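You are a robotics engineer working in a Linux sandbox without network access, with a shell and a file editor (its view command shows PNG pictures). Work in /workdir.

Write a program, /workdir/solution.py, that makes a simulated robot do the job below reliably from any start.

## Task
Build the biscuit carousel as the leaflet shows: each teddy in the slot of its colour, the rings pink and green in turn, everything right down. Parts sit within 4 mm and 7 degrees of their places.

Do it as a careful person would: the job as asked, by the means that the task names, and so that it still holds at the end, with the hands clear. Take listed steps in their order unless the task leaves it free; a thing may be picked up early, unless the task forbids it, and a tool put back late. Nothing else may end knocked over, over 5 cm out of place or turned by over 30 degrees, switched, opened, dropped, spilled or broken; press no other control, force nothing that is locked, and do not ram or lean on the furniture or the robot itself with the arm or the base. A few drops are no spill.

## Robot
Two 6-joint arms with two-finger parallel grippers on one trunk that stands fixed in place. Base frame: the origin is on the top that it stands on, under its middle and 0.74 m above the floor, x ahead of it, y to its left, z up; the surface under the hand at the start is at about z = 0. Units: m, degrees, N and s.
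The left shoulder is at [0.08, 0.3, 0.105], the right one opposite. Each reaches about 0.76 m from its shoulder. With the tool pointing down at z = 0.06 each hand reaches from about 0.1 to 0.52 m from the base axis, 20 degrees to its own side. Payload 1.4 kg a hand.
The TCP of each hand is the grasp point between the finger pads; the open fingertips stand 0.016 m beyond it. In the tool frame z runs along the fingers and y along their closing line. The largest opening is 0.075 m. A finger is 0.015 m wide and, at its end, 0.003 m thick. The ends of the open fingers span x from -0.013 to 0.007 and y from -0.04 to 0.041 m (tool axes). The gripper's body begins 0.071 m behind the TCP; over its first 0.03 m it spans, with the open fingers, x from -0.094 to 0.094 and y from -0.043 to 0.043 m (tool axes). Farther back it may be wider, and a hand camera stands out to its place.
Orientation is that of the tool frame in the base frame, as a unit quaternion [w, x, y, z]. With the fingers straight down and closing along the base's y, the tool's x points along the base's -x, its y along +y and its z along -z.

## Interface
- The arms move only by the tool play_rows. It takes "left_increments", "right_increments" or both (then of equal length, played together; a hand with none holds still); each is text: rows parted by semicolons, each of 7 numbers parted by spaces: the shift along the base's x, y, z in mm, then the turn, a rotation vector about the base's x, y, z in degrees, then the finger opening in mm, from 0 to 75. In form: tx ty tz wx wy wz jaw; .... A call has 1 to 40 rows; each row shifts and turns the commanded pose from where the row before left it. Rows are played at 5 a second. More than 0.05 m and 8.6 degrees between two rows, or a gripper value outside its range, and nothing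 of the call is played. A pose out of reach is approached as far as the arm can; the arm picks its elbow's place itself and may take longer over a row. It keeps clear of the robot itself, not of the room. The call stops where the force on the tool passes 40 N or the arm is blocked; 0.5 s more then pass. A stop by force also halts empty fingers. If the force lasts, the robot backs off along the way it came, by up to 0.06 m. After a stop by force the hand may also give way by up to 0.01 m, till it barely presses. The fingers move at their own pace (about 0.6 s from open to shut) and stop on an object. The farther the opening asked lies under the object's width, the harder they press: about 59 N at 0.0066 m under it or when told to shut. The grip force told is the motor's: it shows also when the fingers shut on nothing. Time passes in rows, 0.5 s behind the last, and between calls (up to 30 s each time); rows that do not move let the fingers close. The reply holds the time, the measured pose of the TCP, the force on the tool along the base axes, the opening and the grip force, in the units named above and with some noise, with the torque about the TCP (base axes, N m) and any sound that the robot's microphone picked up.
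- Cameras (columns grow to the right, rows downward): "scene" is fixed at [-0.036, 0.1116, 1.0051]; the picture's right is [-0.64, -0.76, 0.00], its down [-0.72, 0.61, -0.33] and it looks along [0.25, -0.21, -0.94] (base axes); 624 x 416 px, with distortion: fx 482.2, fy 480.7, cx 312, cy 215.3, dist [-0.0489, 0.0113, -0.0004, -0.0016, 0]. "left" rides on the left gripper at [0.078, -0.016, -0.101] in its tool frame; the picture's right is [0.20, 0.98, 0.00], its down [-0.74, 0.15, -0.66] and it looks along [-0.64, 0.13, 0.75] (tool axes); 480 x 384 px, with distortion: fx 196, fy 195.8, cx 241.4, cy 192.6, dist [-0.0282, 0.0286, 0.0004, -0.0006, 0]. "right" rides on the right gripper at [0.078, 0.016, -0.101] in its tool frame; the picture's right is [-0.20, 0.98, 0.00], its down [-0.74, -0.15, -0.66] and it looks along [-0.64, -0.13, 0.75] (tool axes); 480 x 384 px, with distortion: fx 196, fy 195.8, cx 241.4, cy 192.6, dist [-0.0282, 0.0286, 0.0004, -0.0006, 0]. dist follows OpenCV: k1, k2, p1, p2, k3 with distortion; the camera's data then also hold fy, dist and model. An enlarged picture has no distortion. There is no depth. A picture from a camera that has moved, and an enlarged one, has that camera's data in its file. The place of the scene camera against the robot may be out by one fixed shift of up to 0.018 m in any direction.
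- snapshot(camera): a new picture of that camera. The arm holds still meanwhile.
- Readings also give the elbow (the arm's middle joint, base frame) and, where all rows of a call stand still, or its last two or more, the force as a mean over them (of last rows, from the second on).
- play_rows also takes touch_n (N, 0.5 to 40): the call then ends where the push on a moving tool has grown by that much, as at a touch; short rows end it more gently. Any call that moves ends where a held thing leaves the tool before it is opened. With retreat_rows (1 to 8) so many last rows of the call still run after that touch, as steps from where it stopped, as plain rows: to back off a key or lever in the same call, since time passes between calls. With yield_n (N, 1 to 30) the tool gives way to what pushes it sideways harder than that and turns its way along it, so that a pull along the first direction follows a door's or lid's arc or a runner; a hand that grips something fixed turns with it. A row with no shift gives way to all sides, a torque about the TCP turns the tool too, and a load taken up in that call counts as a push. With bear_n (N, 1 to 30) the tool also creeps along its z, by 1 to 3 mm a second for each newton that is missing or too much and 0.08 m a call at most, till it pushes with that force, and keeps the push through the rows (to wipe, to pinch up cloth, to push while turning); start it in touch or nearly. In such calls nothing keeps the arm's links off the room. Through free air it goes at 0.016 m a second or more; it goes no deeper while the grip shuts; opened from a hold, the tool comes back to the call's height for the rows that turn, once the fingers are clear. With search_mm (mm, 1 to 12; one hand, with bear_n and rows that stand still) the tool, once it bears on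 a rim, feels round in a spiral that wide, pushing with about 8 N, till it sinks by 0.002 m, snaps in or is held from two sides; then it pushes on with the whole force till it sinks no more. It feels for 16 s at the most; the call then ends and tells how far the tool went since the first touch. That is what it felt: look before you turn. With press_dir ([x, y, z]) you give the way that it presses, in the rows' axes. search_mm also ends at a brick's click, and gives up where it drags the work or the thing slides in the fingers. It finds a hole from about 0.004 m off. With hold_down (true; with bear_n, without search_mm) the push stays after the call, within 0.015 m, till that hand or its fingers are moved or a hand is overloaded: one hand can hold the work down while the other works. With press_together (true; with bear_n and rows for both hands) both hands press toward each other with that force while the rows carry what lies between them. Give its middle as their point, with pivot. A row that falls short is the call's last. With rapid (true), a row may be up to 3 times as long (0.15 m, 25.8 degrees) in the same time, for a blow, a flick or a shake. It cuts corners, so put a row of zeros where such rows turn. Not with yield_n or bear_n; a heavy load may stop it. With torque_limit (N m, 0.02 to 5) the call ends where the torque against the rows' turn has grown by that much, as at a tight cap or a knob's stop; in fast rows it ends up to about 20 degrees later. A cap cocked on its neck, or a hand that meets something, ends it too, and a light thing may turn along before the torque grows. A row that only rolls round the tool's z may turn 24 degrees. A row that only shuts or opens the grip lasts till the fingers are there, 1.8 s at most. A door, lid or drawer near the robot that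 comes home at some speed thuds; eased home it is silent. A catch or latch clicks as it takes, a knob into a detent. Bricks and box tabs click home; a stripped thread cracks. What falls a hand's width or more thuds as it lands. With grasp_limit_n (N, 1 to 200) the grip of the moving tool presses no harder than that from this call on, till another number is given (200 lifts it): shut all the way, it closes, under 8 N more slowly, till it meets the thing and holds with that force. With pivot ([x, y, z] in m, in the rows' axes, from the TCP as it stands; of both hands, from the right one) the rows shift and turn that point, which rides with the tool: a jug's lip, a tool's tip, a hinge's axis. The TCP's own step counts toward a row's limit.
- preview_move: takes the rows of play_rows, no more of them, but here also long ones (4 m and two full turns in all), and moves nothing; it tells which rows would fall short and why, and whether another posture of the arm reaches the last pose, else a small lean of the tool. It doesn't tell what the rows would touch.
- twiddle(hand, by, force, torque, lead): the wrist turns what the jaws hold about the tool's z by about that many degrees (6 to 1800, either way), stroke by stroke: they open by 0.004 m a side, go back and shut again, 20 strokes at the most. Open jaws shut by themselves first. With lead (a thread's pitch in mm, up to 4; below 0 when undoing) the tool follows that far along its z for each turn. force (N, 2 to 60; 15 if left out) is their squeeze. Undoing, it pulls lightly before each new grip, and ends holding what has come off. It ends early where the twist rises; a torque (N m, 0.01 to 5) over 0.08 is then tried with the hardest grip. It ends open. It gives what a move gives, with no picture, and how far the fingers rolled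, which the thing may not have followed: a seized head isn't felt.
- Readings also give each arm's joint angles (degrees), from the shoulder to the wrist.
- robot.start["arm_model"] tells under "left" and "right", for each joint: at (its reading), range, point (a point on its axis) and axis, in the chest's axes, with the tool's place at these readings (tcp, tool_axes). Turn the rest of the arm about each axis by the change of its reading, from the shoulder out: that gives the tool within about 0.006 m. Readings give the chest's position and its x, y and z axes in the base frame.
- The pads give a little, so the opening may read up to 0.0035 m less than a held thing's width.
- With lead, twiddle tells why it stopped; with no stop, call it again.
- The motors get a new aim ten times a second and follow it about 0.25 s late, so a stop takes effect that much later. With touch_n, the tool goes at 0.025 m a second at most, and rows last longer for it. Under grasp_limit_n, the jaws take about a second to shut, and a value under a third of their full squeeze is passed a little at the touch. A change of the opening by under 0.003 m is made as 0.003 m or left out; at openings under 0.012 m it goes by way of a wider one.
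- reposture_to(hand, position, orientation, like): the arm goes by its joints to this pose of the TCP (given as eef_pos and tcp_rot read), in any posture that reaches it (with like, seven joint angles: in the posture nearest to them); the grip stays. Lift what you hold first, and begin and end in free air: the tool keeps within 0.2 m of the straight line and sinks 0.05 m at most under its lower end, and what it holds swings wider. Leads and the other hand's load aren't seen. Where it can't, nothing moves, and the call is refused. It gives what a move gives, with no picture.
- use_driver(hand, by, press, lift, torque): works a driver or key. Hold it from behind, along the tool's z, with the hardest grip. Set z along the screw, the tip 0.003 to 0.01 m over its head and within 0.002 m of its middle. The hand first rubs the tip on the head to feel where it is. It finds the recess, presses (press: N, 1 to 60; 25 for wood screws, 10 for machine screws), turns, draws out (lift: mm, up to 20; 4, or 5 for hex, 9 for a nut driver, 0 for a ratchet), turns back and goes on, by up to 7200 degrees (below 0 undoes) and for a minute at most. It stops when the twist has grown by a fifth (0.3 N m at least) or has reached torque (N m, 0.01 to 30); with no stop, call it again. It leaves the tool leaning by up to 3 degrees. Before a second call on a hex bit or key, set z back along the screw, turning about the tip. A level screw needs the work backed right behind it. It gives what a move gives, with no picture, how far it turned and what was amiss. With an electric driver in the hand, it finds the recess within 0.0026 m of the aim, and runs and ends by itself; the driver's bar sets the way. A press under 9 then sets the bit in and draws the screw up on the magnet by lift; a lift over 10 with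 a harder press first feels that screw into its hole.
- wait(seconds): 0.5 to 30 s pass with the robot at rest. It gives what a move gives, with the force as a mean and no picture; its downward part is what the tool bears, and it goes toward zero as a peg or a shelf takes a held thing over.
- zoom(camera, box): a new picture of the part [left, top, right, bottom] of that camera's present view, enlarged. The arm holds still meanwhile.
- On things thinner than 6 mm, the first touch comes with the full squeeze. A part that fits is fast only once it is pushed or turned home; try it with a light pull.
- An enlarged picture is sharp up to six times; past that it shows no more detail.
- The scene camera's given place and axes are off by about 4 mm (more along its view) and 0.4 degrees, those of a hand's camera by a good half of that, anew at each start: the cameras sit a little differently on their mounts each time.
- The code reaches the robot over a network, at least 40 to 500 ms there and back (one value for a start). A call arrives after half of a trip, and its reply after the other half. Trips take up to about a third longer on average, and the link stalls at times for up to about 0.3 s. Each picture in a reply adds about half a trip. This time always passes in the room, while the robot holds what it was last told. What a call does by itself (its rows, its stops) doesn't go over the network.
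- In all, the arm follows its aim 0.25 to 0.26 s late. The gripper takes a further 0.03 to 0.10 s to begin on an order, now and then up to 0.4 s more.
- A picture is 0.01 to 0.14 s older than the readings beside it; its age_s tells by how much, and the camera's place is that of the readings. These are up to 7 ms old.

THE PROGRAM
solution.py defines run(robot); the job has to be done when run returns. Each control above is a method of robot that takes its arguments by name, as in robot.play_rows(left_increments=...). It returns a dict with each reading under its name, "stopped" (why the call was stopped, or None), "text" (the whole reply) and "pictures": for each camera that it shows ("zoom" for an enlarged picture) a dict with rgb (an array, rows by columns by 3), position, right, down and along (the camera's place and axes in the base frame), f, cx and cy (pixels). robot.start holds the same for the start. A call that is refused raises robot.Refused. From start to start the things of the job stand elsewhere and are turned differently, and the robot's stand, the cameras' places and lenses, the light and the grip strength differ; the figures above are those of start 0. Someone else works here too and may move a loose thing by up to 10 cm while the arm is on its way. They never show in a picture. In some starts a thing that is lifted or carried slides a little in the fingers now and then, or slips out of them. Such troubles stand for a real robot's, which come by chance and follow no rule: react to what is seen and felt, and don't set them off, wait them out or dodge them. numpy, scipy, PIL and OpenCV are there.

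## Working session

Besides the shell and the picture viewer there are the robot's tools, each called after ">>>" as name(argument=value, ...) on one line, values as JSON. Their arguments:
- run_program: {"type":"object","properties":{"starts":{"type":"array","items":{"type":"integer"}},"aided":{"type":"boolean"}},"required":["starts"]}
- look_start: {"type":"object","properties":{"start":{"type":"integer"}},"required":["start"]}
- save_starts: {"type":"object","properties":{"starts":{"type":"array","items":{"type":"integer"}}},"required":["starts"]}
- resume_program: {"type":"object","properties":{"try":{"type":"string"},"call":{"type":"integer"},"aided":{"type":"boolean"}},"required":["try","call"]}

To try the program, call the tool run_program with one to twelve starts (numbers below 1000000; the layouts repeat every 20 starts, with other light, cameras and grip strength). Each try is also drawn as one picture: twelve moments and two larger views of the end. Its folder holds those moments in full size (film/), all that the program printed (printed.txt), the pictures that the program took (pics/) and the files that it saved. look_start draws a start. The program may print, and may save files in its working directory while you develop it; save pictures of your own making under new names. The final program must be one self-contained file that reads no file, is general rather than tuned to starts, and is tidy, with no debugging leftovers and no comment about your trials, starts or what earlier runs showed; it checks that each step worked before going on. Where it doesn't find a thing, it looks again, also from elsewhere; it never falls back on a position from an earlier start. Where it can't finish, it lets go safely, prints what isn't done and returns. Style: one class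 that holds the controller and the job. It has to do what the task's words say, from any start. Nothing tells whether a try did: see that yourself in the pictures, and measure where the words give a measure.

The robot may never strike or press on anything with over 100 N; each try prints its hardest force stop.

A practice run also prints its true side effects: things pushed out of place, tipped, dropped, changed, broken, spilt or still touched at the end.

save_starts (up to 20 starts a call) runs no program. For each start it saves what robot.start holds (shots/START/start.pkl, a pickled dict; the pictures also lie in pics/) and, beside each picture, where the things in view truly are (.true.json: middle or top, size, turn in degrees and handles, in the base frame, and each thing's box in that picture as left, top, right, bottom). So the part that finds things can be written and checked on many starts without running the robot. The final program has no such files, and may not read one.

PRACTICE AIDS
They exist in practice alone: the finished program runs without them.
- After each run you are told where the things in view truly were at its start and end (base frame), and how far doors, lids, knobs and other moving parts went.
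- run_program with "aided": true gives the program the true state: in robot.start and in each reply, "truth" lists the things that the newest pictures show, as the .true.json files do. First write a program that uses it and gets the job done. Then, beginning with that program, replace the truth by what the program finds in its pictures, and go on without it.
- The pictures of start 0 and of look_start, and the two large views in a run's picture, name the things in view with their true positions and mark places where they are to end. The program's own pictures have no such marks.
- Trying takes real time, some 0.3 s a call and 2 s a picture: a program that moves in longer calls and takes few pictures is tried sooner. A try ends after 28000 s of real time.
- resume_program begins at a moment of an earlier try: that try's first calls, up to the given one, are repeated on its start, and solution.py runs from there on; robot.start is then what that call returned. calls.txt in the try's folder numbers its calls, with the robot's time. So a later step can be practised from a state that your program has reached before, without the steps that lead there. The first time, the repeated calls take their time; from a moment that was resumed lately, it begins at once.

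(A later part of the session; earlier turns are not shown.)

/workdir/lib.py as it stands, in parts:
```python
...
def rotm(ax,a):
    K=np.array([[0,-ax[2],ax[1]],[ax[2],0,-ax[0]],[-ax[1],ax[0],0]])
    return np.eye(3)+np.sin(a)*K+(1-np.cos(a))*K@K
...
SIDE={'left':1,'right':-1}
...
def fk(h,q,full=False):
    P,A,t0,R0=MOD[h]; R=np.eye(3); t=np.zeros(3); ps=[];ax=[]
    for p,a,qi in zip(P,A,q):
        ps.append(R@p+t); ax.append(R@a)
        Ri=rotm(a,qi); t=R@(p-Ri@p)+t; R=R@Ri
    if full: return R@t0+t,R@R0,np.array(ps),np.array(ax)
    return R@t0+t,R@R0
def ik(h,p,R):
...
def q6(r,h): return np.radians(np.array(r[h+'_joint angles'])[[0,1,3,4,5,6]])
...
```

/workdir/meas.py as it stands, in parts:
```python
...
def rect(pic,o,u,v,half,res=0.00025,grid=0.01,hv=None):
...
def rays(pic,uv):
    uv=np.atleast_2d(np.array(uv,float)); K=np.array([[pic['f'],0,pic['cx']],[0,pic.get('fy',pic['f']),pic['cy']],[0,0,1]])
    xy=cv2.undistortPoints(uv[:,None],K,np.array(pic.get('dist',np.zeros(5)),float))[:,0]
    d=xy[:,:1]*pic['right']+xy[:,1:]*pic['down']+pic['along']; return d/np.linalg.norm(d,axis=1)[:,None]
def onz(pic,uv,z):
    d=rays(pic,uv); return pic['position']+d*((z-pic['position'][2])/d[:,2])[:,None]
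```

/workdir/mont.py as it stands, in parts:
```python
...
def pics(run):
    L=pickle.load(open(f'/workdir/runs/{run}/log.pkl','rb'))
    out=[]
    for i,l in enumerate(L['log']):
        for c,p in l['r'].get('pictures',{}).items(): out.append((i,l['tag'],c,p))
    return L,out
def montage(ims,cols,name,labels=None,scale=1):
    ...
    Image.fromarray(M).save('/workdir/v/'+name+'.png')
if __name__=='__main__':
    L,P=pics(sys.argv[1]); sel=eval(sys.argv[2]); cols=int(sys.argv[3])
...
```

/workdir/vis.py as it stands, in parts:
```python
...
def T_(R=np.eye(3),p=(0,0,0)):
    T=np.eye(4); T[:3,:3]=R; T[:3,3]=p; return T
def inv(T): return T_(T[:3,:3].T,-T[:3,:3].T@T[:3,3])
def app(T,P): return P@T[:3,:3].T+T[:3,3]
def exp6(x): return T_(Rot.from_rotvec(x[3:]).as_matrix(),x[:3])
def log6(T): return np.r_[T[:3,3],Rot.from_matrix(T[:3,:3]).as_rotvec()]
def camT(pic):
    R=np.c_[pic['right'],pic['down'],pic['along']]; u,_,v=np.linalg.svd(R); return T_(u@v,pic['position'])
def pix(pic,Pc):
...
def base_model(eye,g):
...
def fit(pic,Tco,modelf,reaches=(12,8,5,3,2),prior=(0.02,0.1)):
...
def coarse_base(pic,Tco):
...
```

View /workdir/v/m.png

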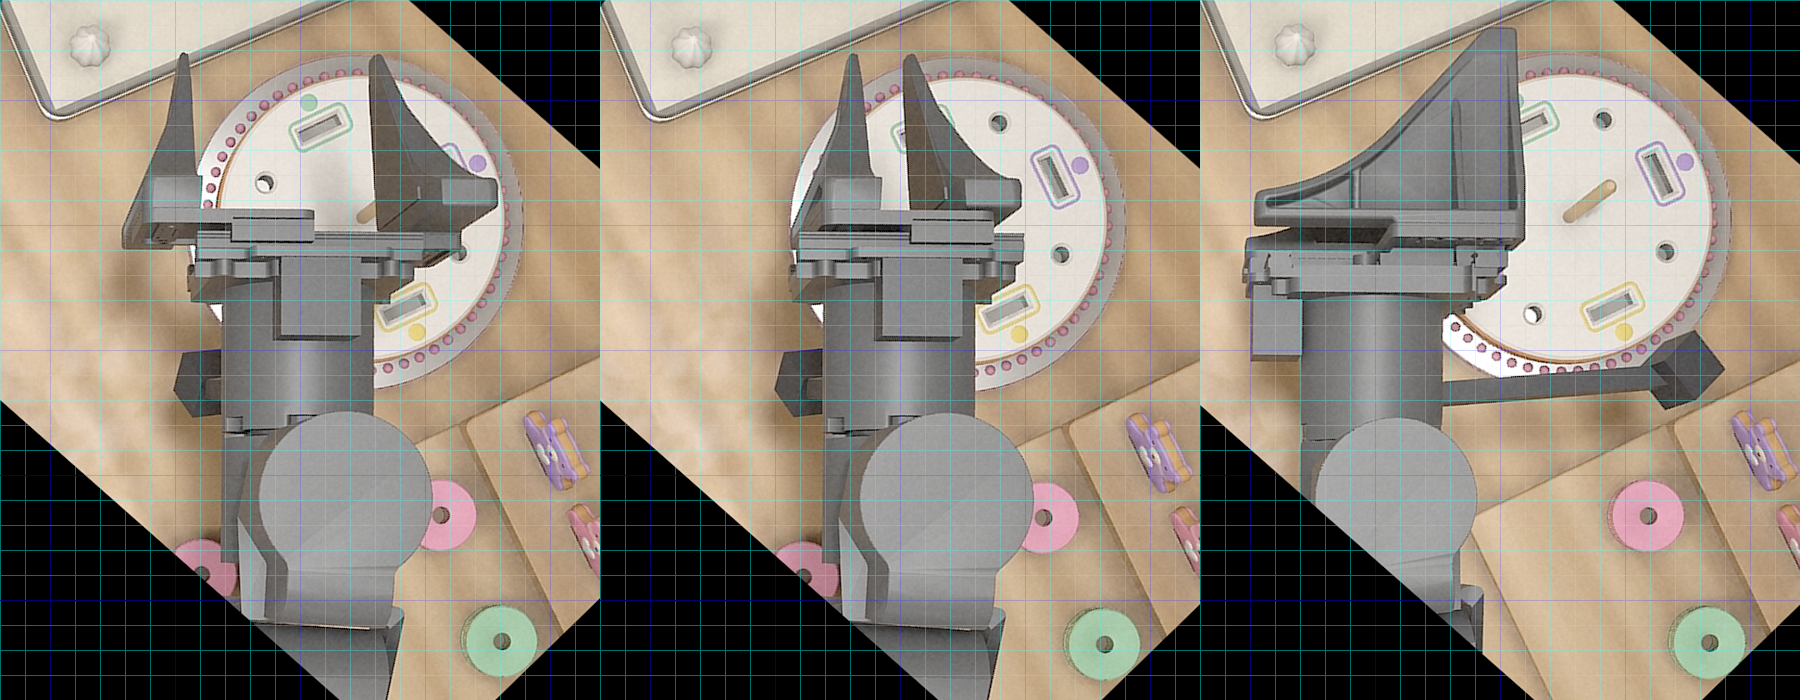

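View /workdir/v/m2.png

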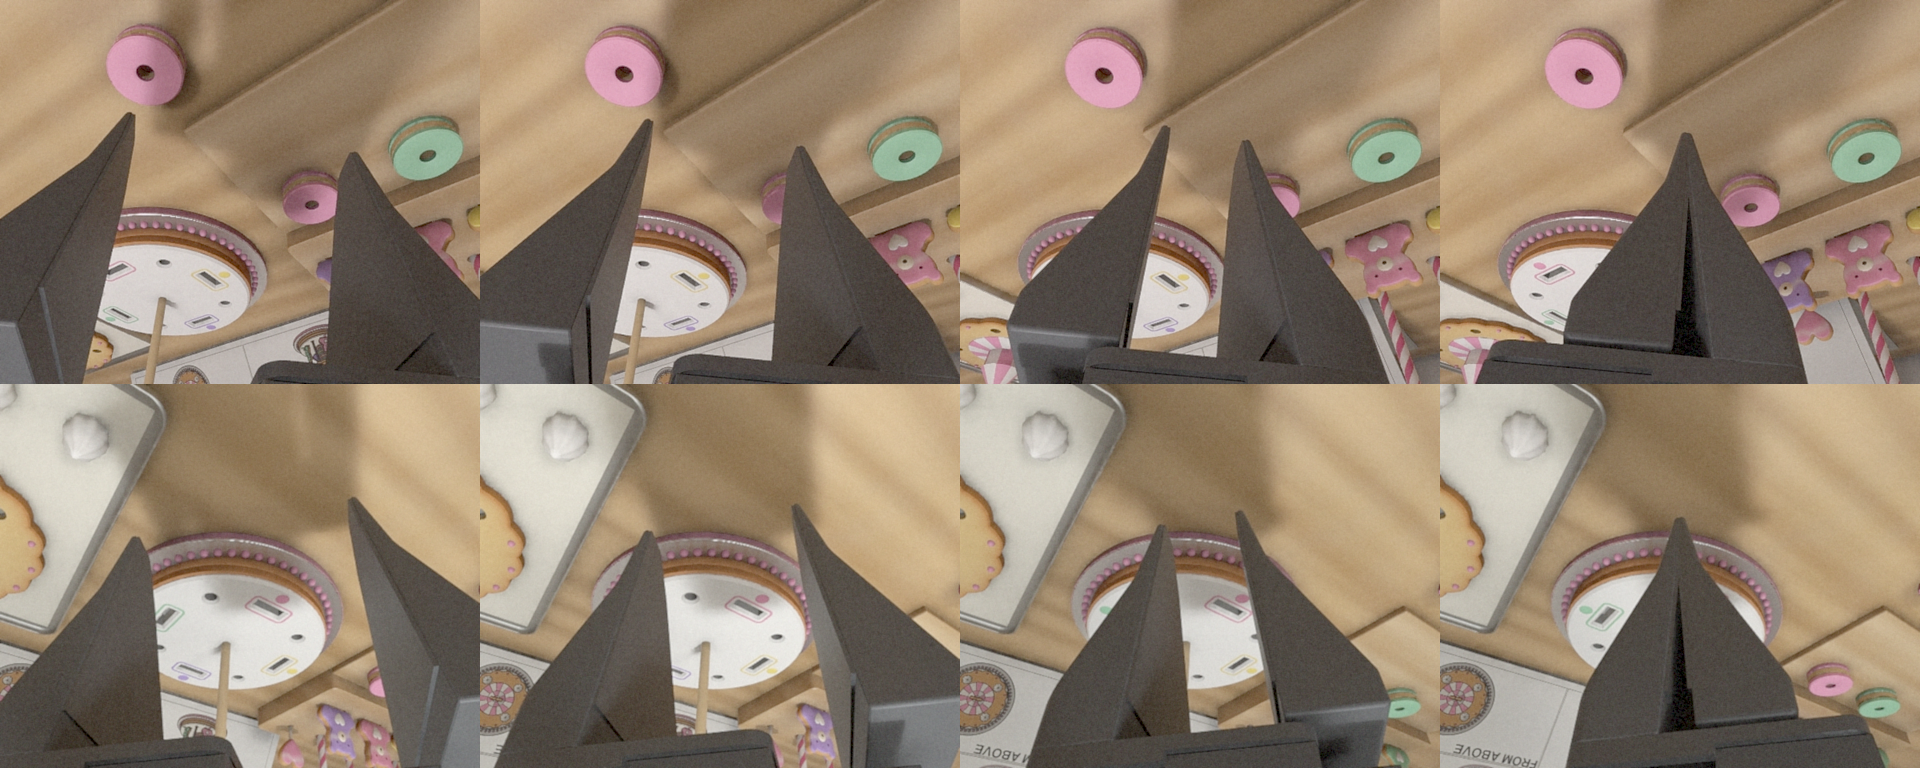

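```bash
cd /workdir
cat > an5.py <<'EOF'
from vis import *
from mont import *
L,P=pics('007_start4')
TB=T_(rotm(Z,np.radians(1)),[0.364,-0.054,0])
C=None
for i,tag,c,pic in P:
    if tag!='j1': continue
    l=L['log'][i-1]; Tr=camT(pic)
    T0,s=coarse_base(pic,inv(Tr)@TB); T,n,sd=fit(pic,T0,lambda e:base_model(e,G)); Tt=TB@inv(T)
    a=lambda T:-np.degrees(np.arctan2(*(app(T,np.array([0,0,0.13]))[:2]-[0.06,0.3])[::-1]))
    qc=np.degrees(ik('left',*l['cmd']['left']))[0]
    if C is None: C=(qc,a(Tr)-np.degrees(q6(l['r'],'left'))[0])
    print('cmd %.2f read %.2f true %.2f  t-r %.2f'%(qc-C[0],a(Tr)-C[1]-C[0],a(Tt)-C[1]-C[0],a(Tt)-a(Tr)),n)
montage([p[3]['rgb'][::-1,::-1] for p in P[28:41] if p is not P[33]],4,'m',[p[1] for p in P[28:41] if p is not P[33]])
EOF
python3 an5.py
```

```text
cmd 0.00 read -0.35 true -0.74  t-r -0.39 125
cmd 0.30 read 0.14 true -0.26  t-r -0.40 124
cmd 0.60 read 0.21 true -0.27  t-r -0.48 125
cmd 0.90 read 0.53 true 0.06  t-r -0.47 125
cmd 0.60 read 0.43 true 0.07  t-r -0.36 125
cmd 0.30 read 0.25 true 0.06  t-r -0.18 127
cmd 0.00 read 0.19 true 0.07  t-r -0.11 125
cmd -0.20 read 0.00 true -0.10  t-r -0.11 126
cmd -0.40 read -0.14 true -0.27  t-r -0.13 124
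cmd -0.60 read -0.55 true -0.65  t-r -0.10 126
cmd -0.80 read -0.70 true -0.82  t-r -0.13 125
cmd -0.50 read -0.61 true -0.84  t-r -0.24 125
cmd -0.20 read -0.48 true -0.85  t-r -0.37 126
cmd 0.10 read -0.36 true -0.81  t-r -0.44 125
cmd 0.30 read -0.09 true -0.55  t-r -0.46 123
cmd 0.50 read 0.10 true -0.33  t-r -0.43 126
cmd 0.70 read 0.36 true -0.08  t-r -0.44 126
```

View /workdir/v/m.png

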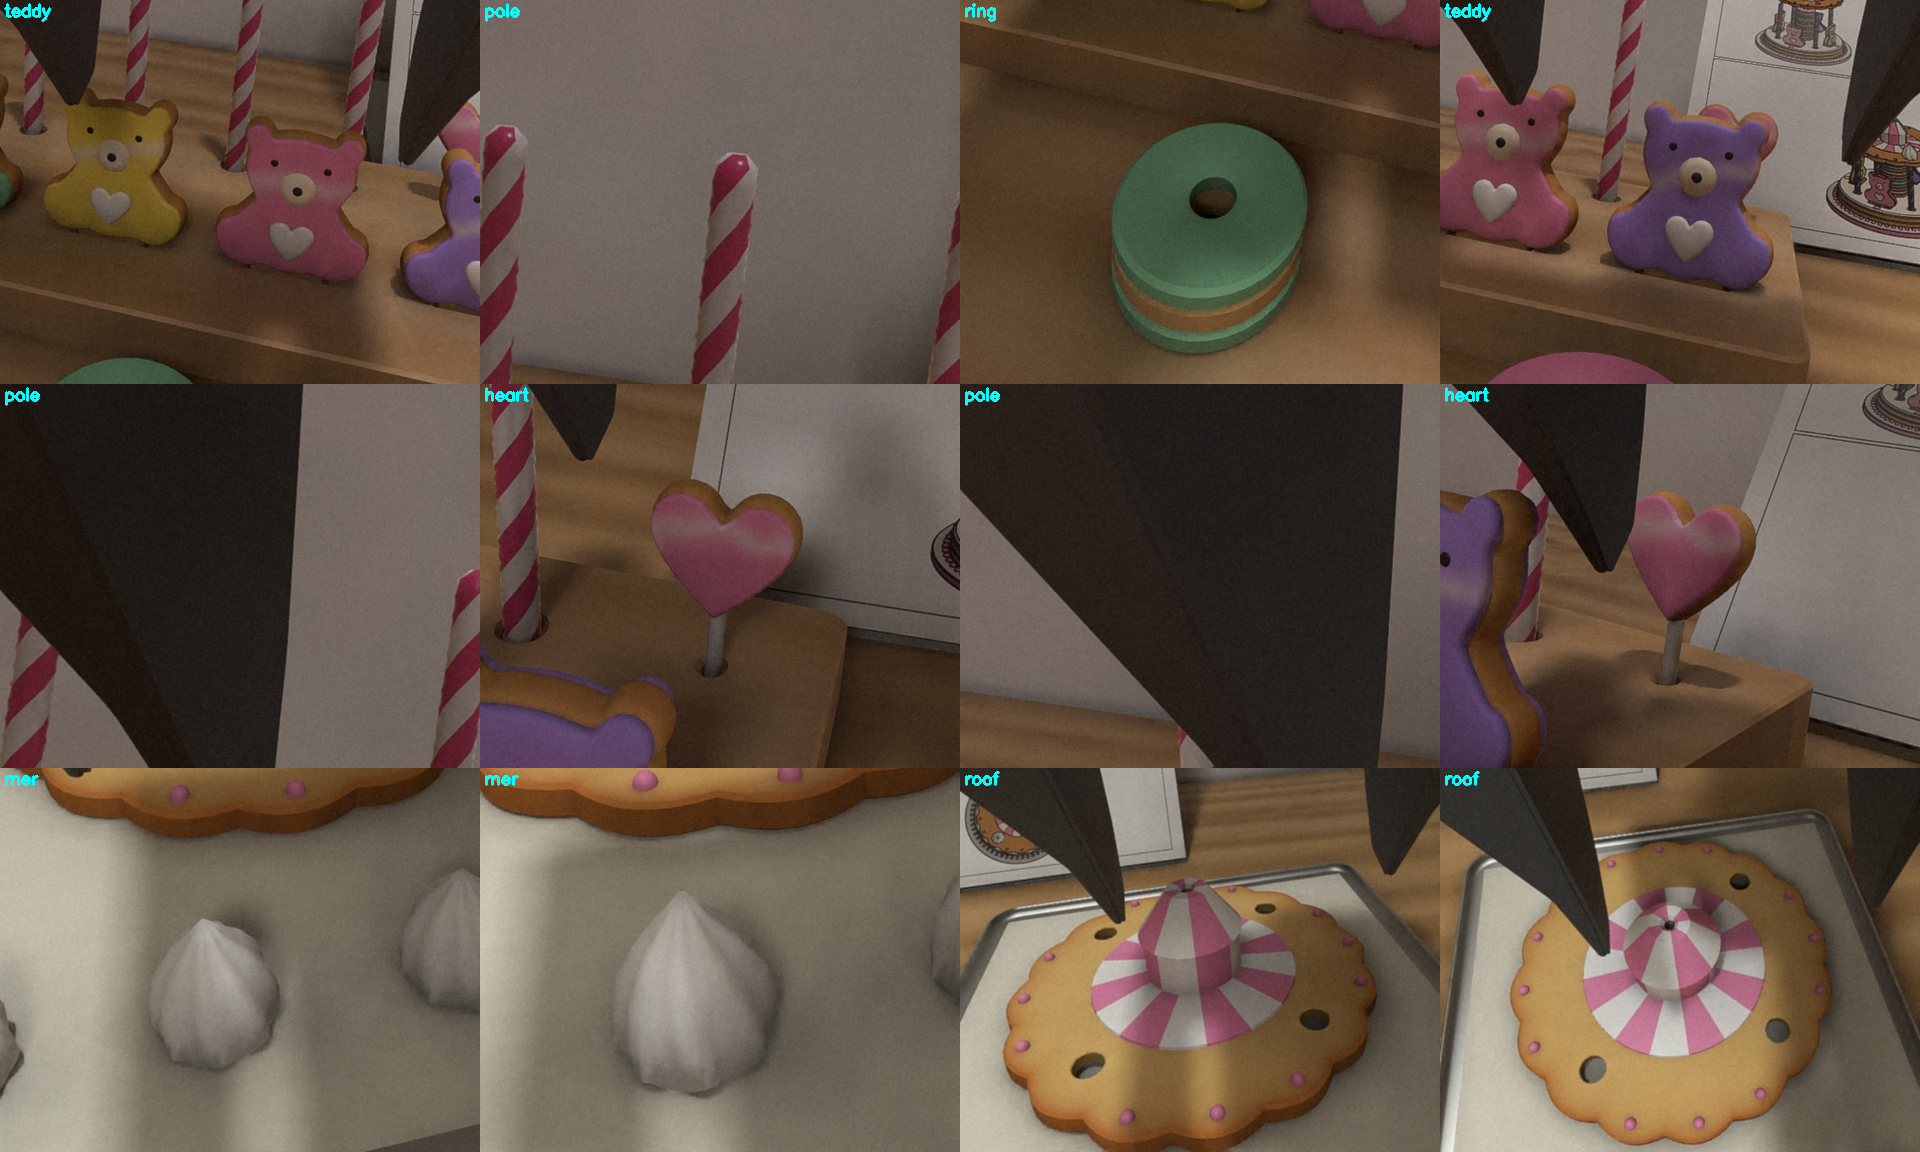

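```bash
cd /workdir
cat > an6.py <<'EOF'
from vis import *
from mont import *
from meas import rect
from scipy.optimize import least_squares
A=pickle.load(open('cal_006_start4.pkl','rb')); CAL={}
def true_cam(h,Tr,qc,x,C):
    Tt=Tr@inv(C); q=ik(h,Tt[:3,3],Tt[:3,:3]); p,R,ps,ax=fk(h,q,True); cm=p-0.044*R[:,0]-0.11*R[:,2]
    tq=(np.cross(cm-ps,-Z)*ax).sum(1); qq=q+x[:6]+(x[12:18]+np.radians([0,2,1,2,1.5,0]))*tq; qq[0]-=0.003*np.clip((qc[0]-q[0])/0.004,-1,1)
    p,R=fk(h,qq); return T_(R,p)@C@exp6(x[6:12])
for h in SIDE:
    O=[o for o in A if o['h']==h and o['n']>75]
    C=exp6(np.mean([log6(inv(o['tool'])@o['Tr']) for o in O],0)); print(h,log6(C))
    def res(x):
        r=[log6(inv(true_cam(h,o['Tr'],ik(h,*o['cmd']),x,C)@T_(p=[0,0,0.2]))@exp6([0,0,0,0,0,x[18]])@o['Tt']@T_(p=[0,0,0.2]))*np.repeat([1000,170],3) for o in O]
        return np.r_[np.ravel(r),x[:6]/0.03,x[6:9]/0.002,x[9:12]/0.005,x[12:18]/0.02,x[18]/1e-4]
    s=least_squares(res,np.zeros(19)); CAL[h]=(s.x,C); print(s.fun[:-19].std())
L,P=pics('007_start4')
def cp(k,h):
    i,tag,c,pic=P[k]; T=true_cam(h,camT(pic),ik(h,*L['log'][i]['cmd'][h]),*CAL[h]); p=dict(pic); p.update(position=T[:3,3],right=T[:3,0],down=T[:3,1],along=T[:3,2]); return p
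def face(k,h,c,half,hv,res,n=None):
    p=cp(k,h); a=(p['position']-c)*[1,1,0] if n is None else n; a=a/np.linalg.norm(a)
    print(k,'elev',np.degrees(np.arctan2(p['position'][2]-c[2],np.linalg.norm((p['position']-c)[:2]))).round(1))
    return (255*(rect(p,c,np.cross(Z,a),Z,half,res,hv=hv)/255.)**0.65).astype(np.uint8)
if __name__=='__main__':
  montage([face(31,'left',np.array([0.396,0.115,0.05]),0.03,0.03,0.0001,-X),face(34,'left',np.array([0.462,0.105,0.05]),0.03,0.03,0.0001,-X),face(38,'right',np.array([0.27,-0.267,0.02]),0.03,0.03,0.0001),
   face(39,'right',np.array([0.395,-0.285,0.04]),0.03,0.03,0.0001),face(29,'left',np.array([0.466,0.205,0.11]),0.03,0.03,0.0001),face(30,'left',np.array([0.331,0.205,0.02]),0.03,0.03,0.0001)],3,'m')
EOF
python3 an6.py
```

```text
left [ 0.0786 -0.0166 -0.1    -0.5993 -0.4874  1.3036]
0.4917907895486588
right [ 0.0782  0.0164 -0.0996 -0.5154 -0.6317  1.6893]
0.47146679136648756
31 elev 14.9
34 elev 34.8
38 elev 41.2
39 elev 32.4
29 elev 8.1
30 elev 49.6
```

View /workdir/v/m.png

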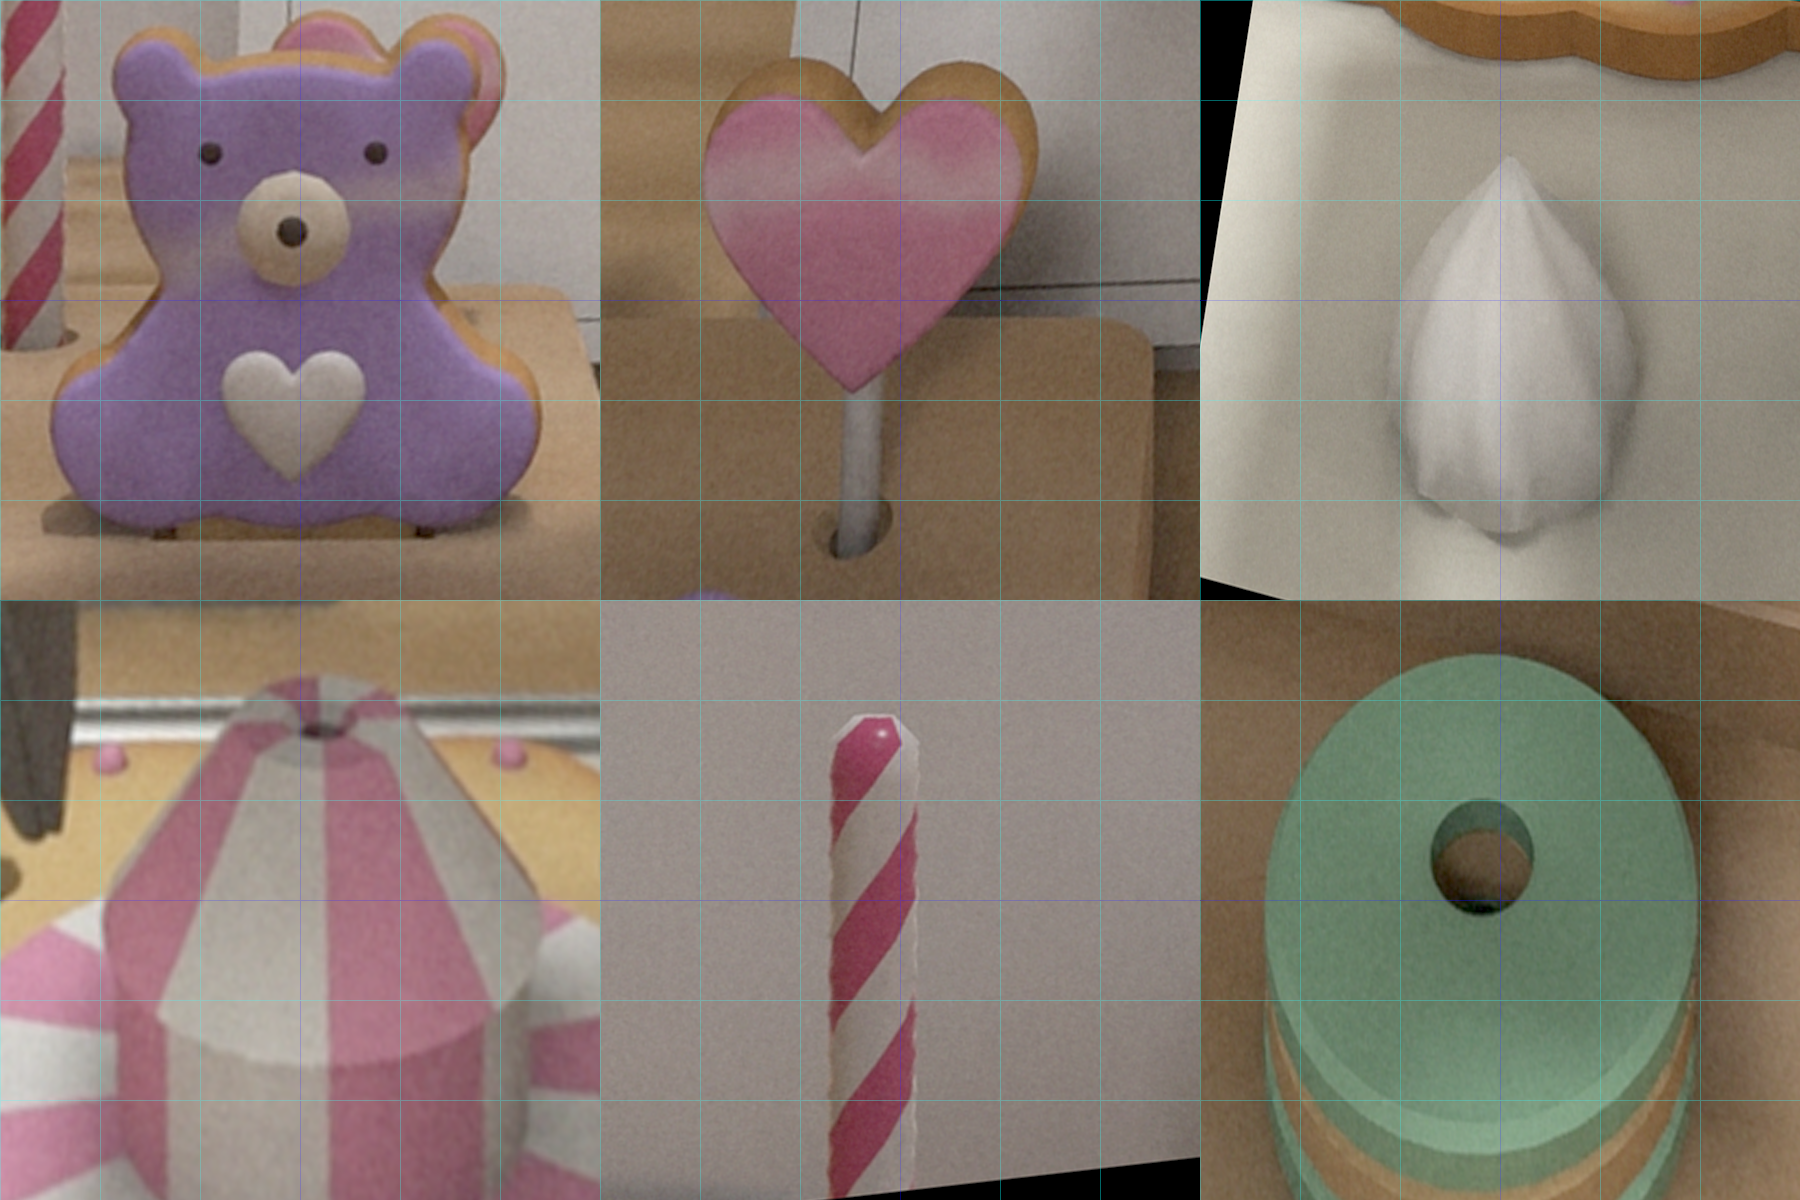

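```bash
cd /workdir
python3 - <<'EOF'
import sys,json; sys.path.insert(0,'/workdir')
from meas import *
ims=[]
for s in (2,7,9,15,16,17):
    d=pickle.load(open(f'shots/{s}/start.pkl','rb')); pic=d['pictures']['scene']
    t=[t['centre'] for t in json.load(open(f'shots/{s}/pics/000_scene.true.json'))['things'] if 'teddy' in t['name']]
    c=np.mean(t,0); c[2]=0.008
    im=rect(pic,c+[0,-0.15,0],-Y,X,0.32,0.001,grid=0.05,hv=0.22); ims.append((255*(im/255.)**0.75).astype(np.uint8))
montage(ims,3,'m')
# leaflet plane from two different scene cameras is not needed: use bottom edge on z=0 and top edge from side views
d=pickle.load(open('shots/8/start.pkl','rb')); pic=d['pictures']['scene']
print(onz(pic,[[1748-1248,228],[1603-1248,152]],0.0))
b=onz(pic,[[1748-1248,228]],0.0)[0]; r=rays(pic,[[1813-1248,92]])[0]; k=(b[1]-pic['position'][1])/r[1]; print(pic['position']+k*r)
EOF
```

```text
[[ 0.4997 -0.212  -0.    ]
 [ 0.4483  0.1532  0.    ]]
[ 0.468  -0.212   0.3661]
```

View /workdir/v/m.png

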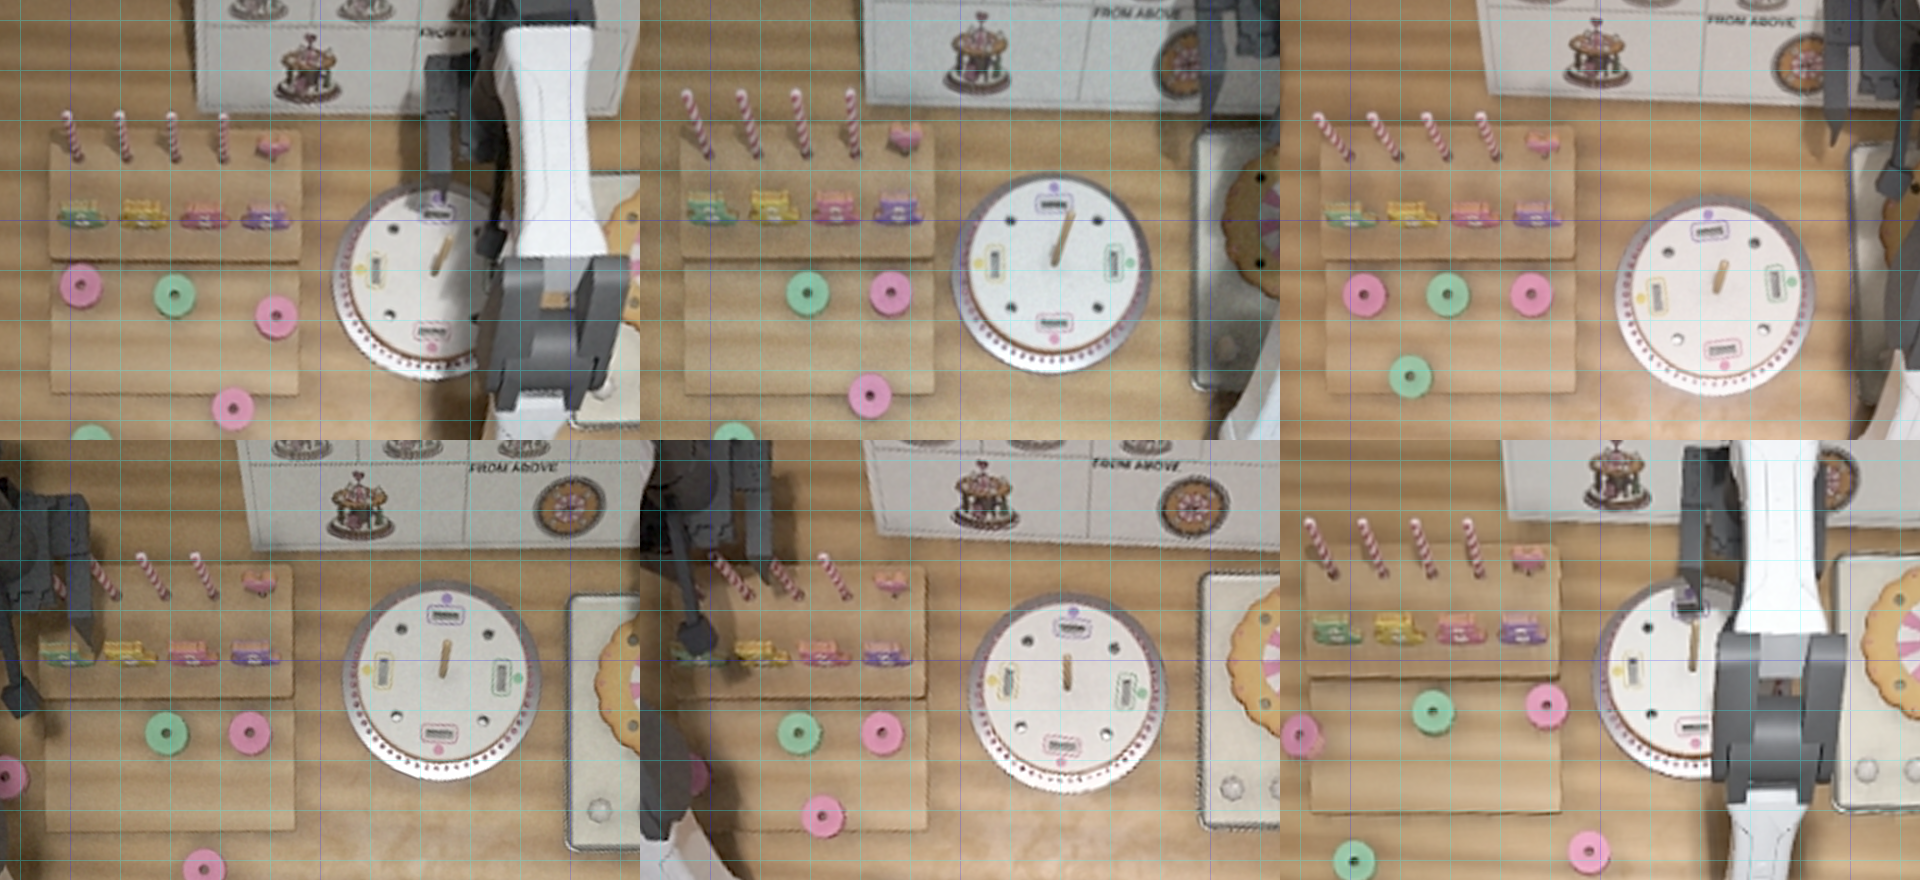

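```bash
cd /workdir && ls -la
```

```text
total 78052
drwxr-xr-x  8 agent agent     4096 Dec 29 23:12 .
drwxr-xr-x 22 root  root      4096 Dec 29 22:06 ..
drwxr-xr-x  2 agent agent     4096 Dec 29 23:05 __pycache__
-rw-r--r--  1 agent agent     1236 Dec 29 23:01 an1.py
-rw-r--r--  1 agent agent     1331 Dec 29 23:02 an2.py
-rw-r--r--  1 agent agent     1636 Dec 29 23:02 an3.py
-rw-r--r--  1 agent agent      605 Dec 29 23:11 an4.py
-rw-r--r--  1 agent agent      726 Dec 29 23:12 an5.py
-rw-r--r--  1 agent agent     1934 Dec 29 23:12 an6.py
-rw-r--r--  1 agent agent 39915324 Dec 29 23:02 cal_006_start12.pkl
-rw-r--r--  1 agent agent 39915324 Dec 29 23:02 cal_006_start4.pkl
-rw-r--r--  1 agent agent      977 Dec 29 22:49 kin.py
-rw-r--r--  1 agent agent     5718 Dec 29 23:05 lib.py
-rw-r--r--  1 agent agent     1262 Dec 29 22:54 meas.py
-rw-r--r--  1 agent agent     1234 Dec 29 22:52 mont.py
drwxr-xr-x  2 agent agent     4096 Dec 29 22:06 pics
drwxr-xr-x  9 agent agent     4096 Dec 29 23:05 runs
drwxr-xr-x 22 agent agent     4096 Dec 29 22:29 shots
-rw-r--r--  1 agent agent     2781 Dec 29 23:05 solution.py
drwxr-xr-x  3 agent agent     4096 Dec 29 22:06 start0
drwxr-xr-x  2 agent agent     4096 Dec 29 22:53 v
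-rw-r--r--  1 agent agent     5464 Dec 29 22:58 vis.py
```

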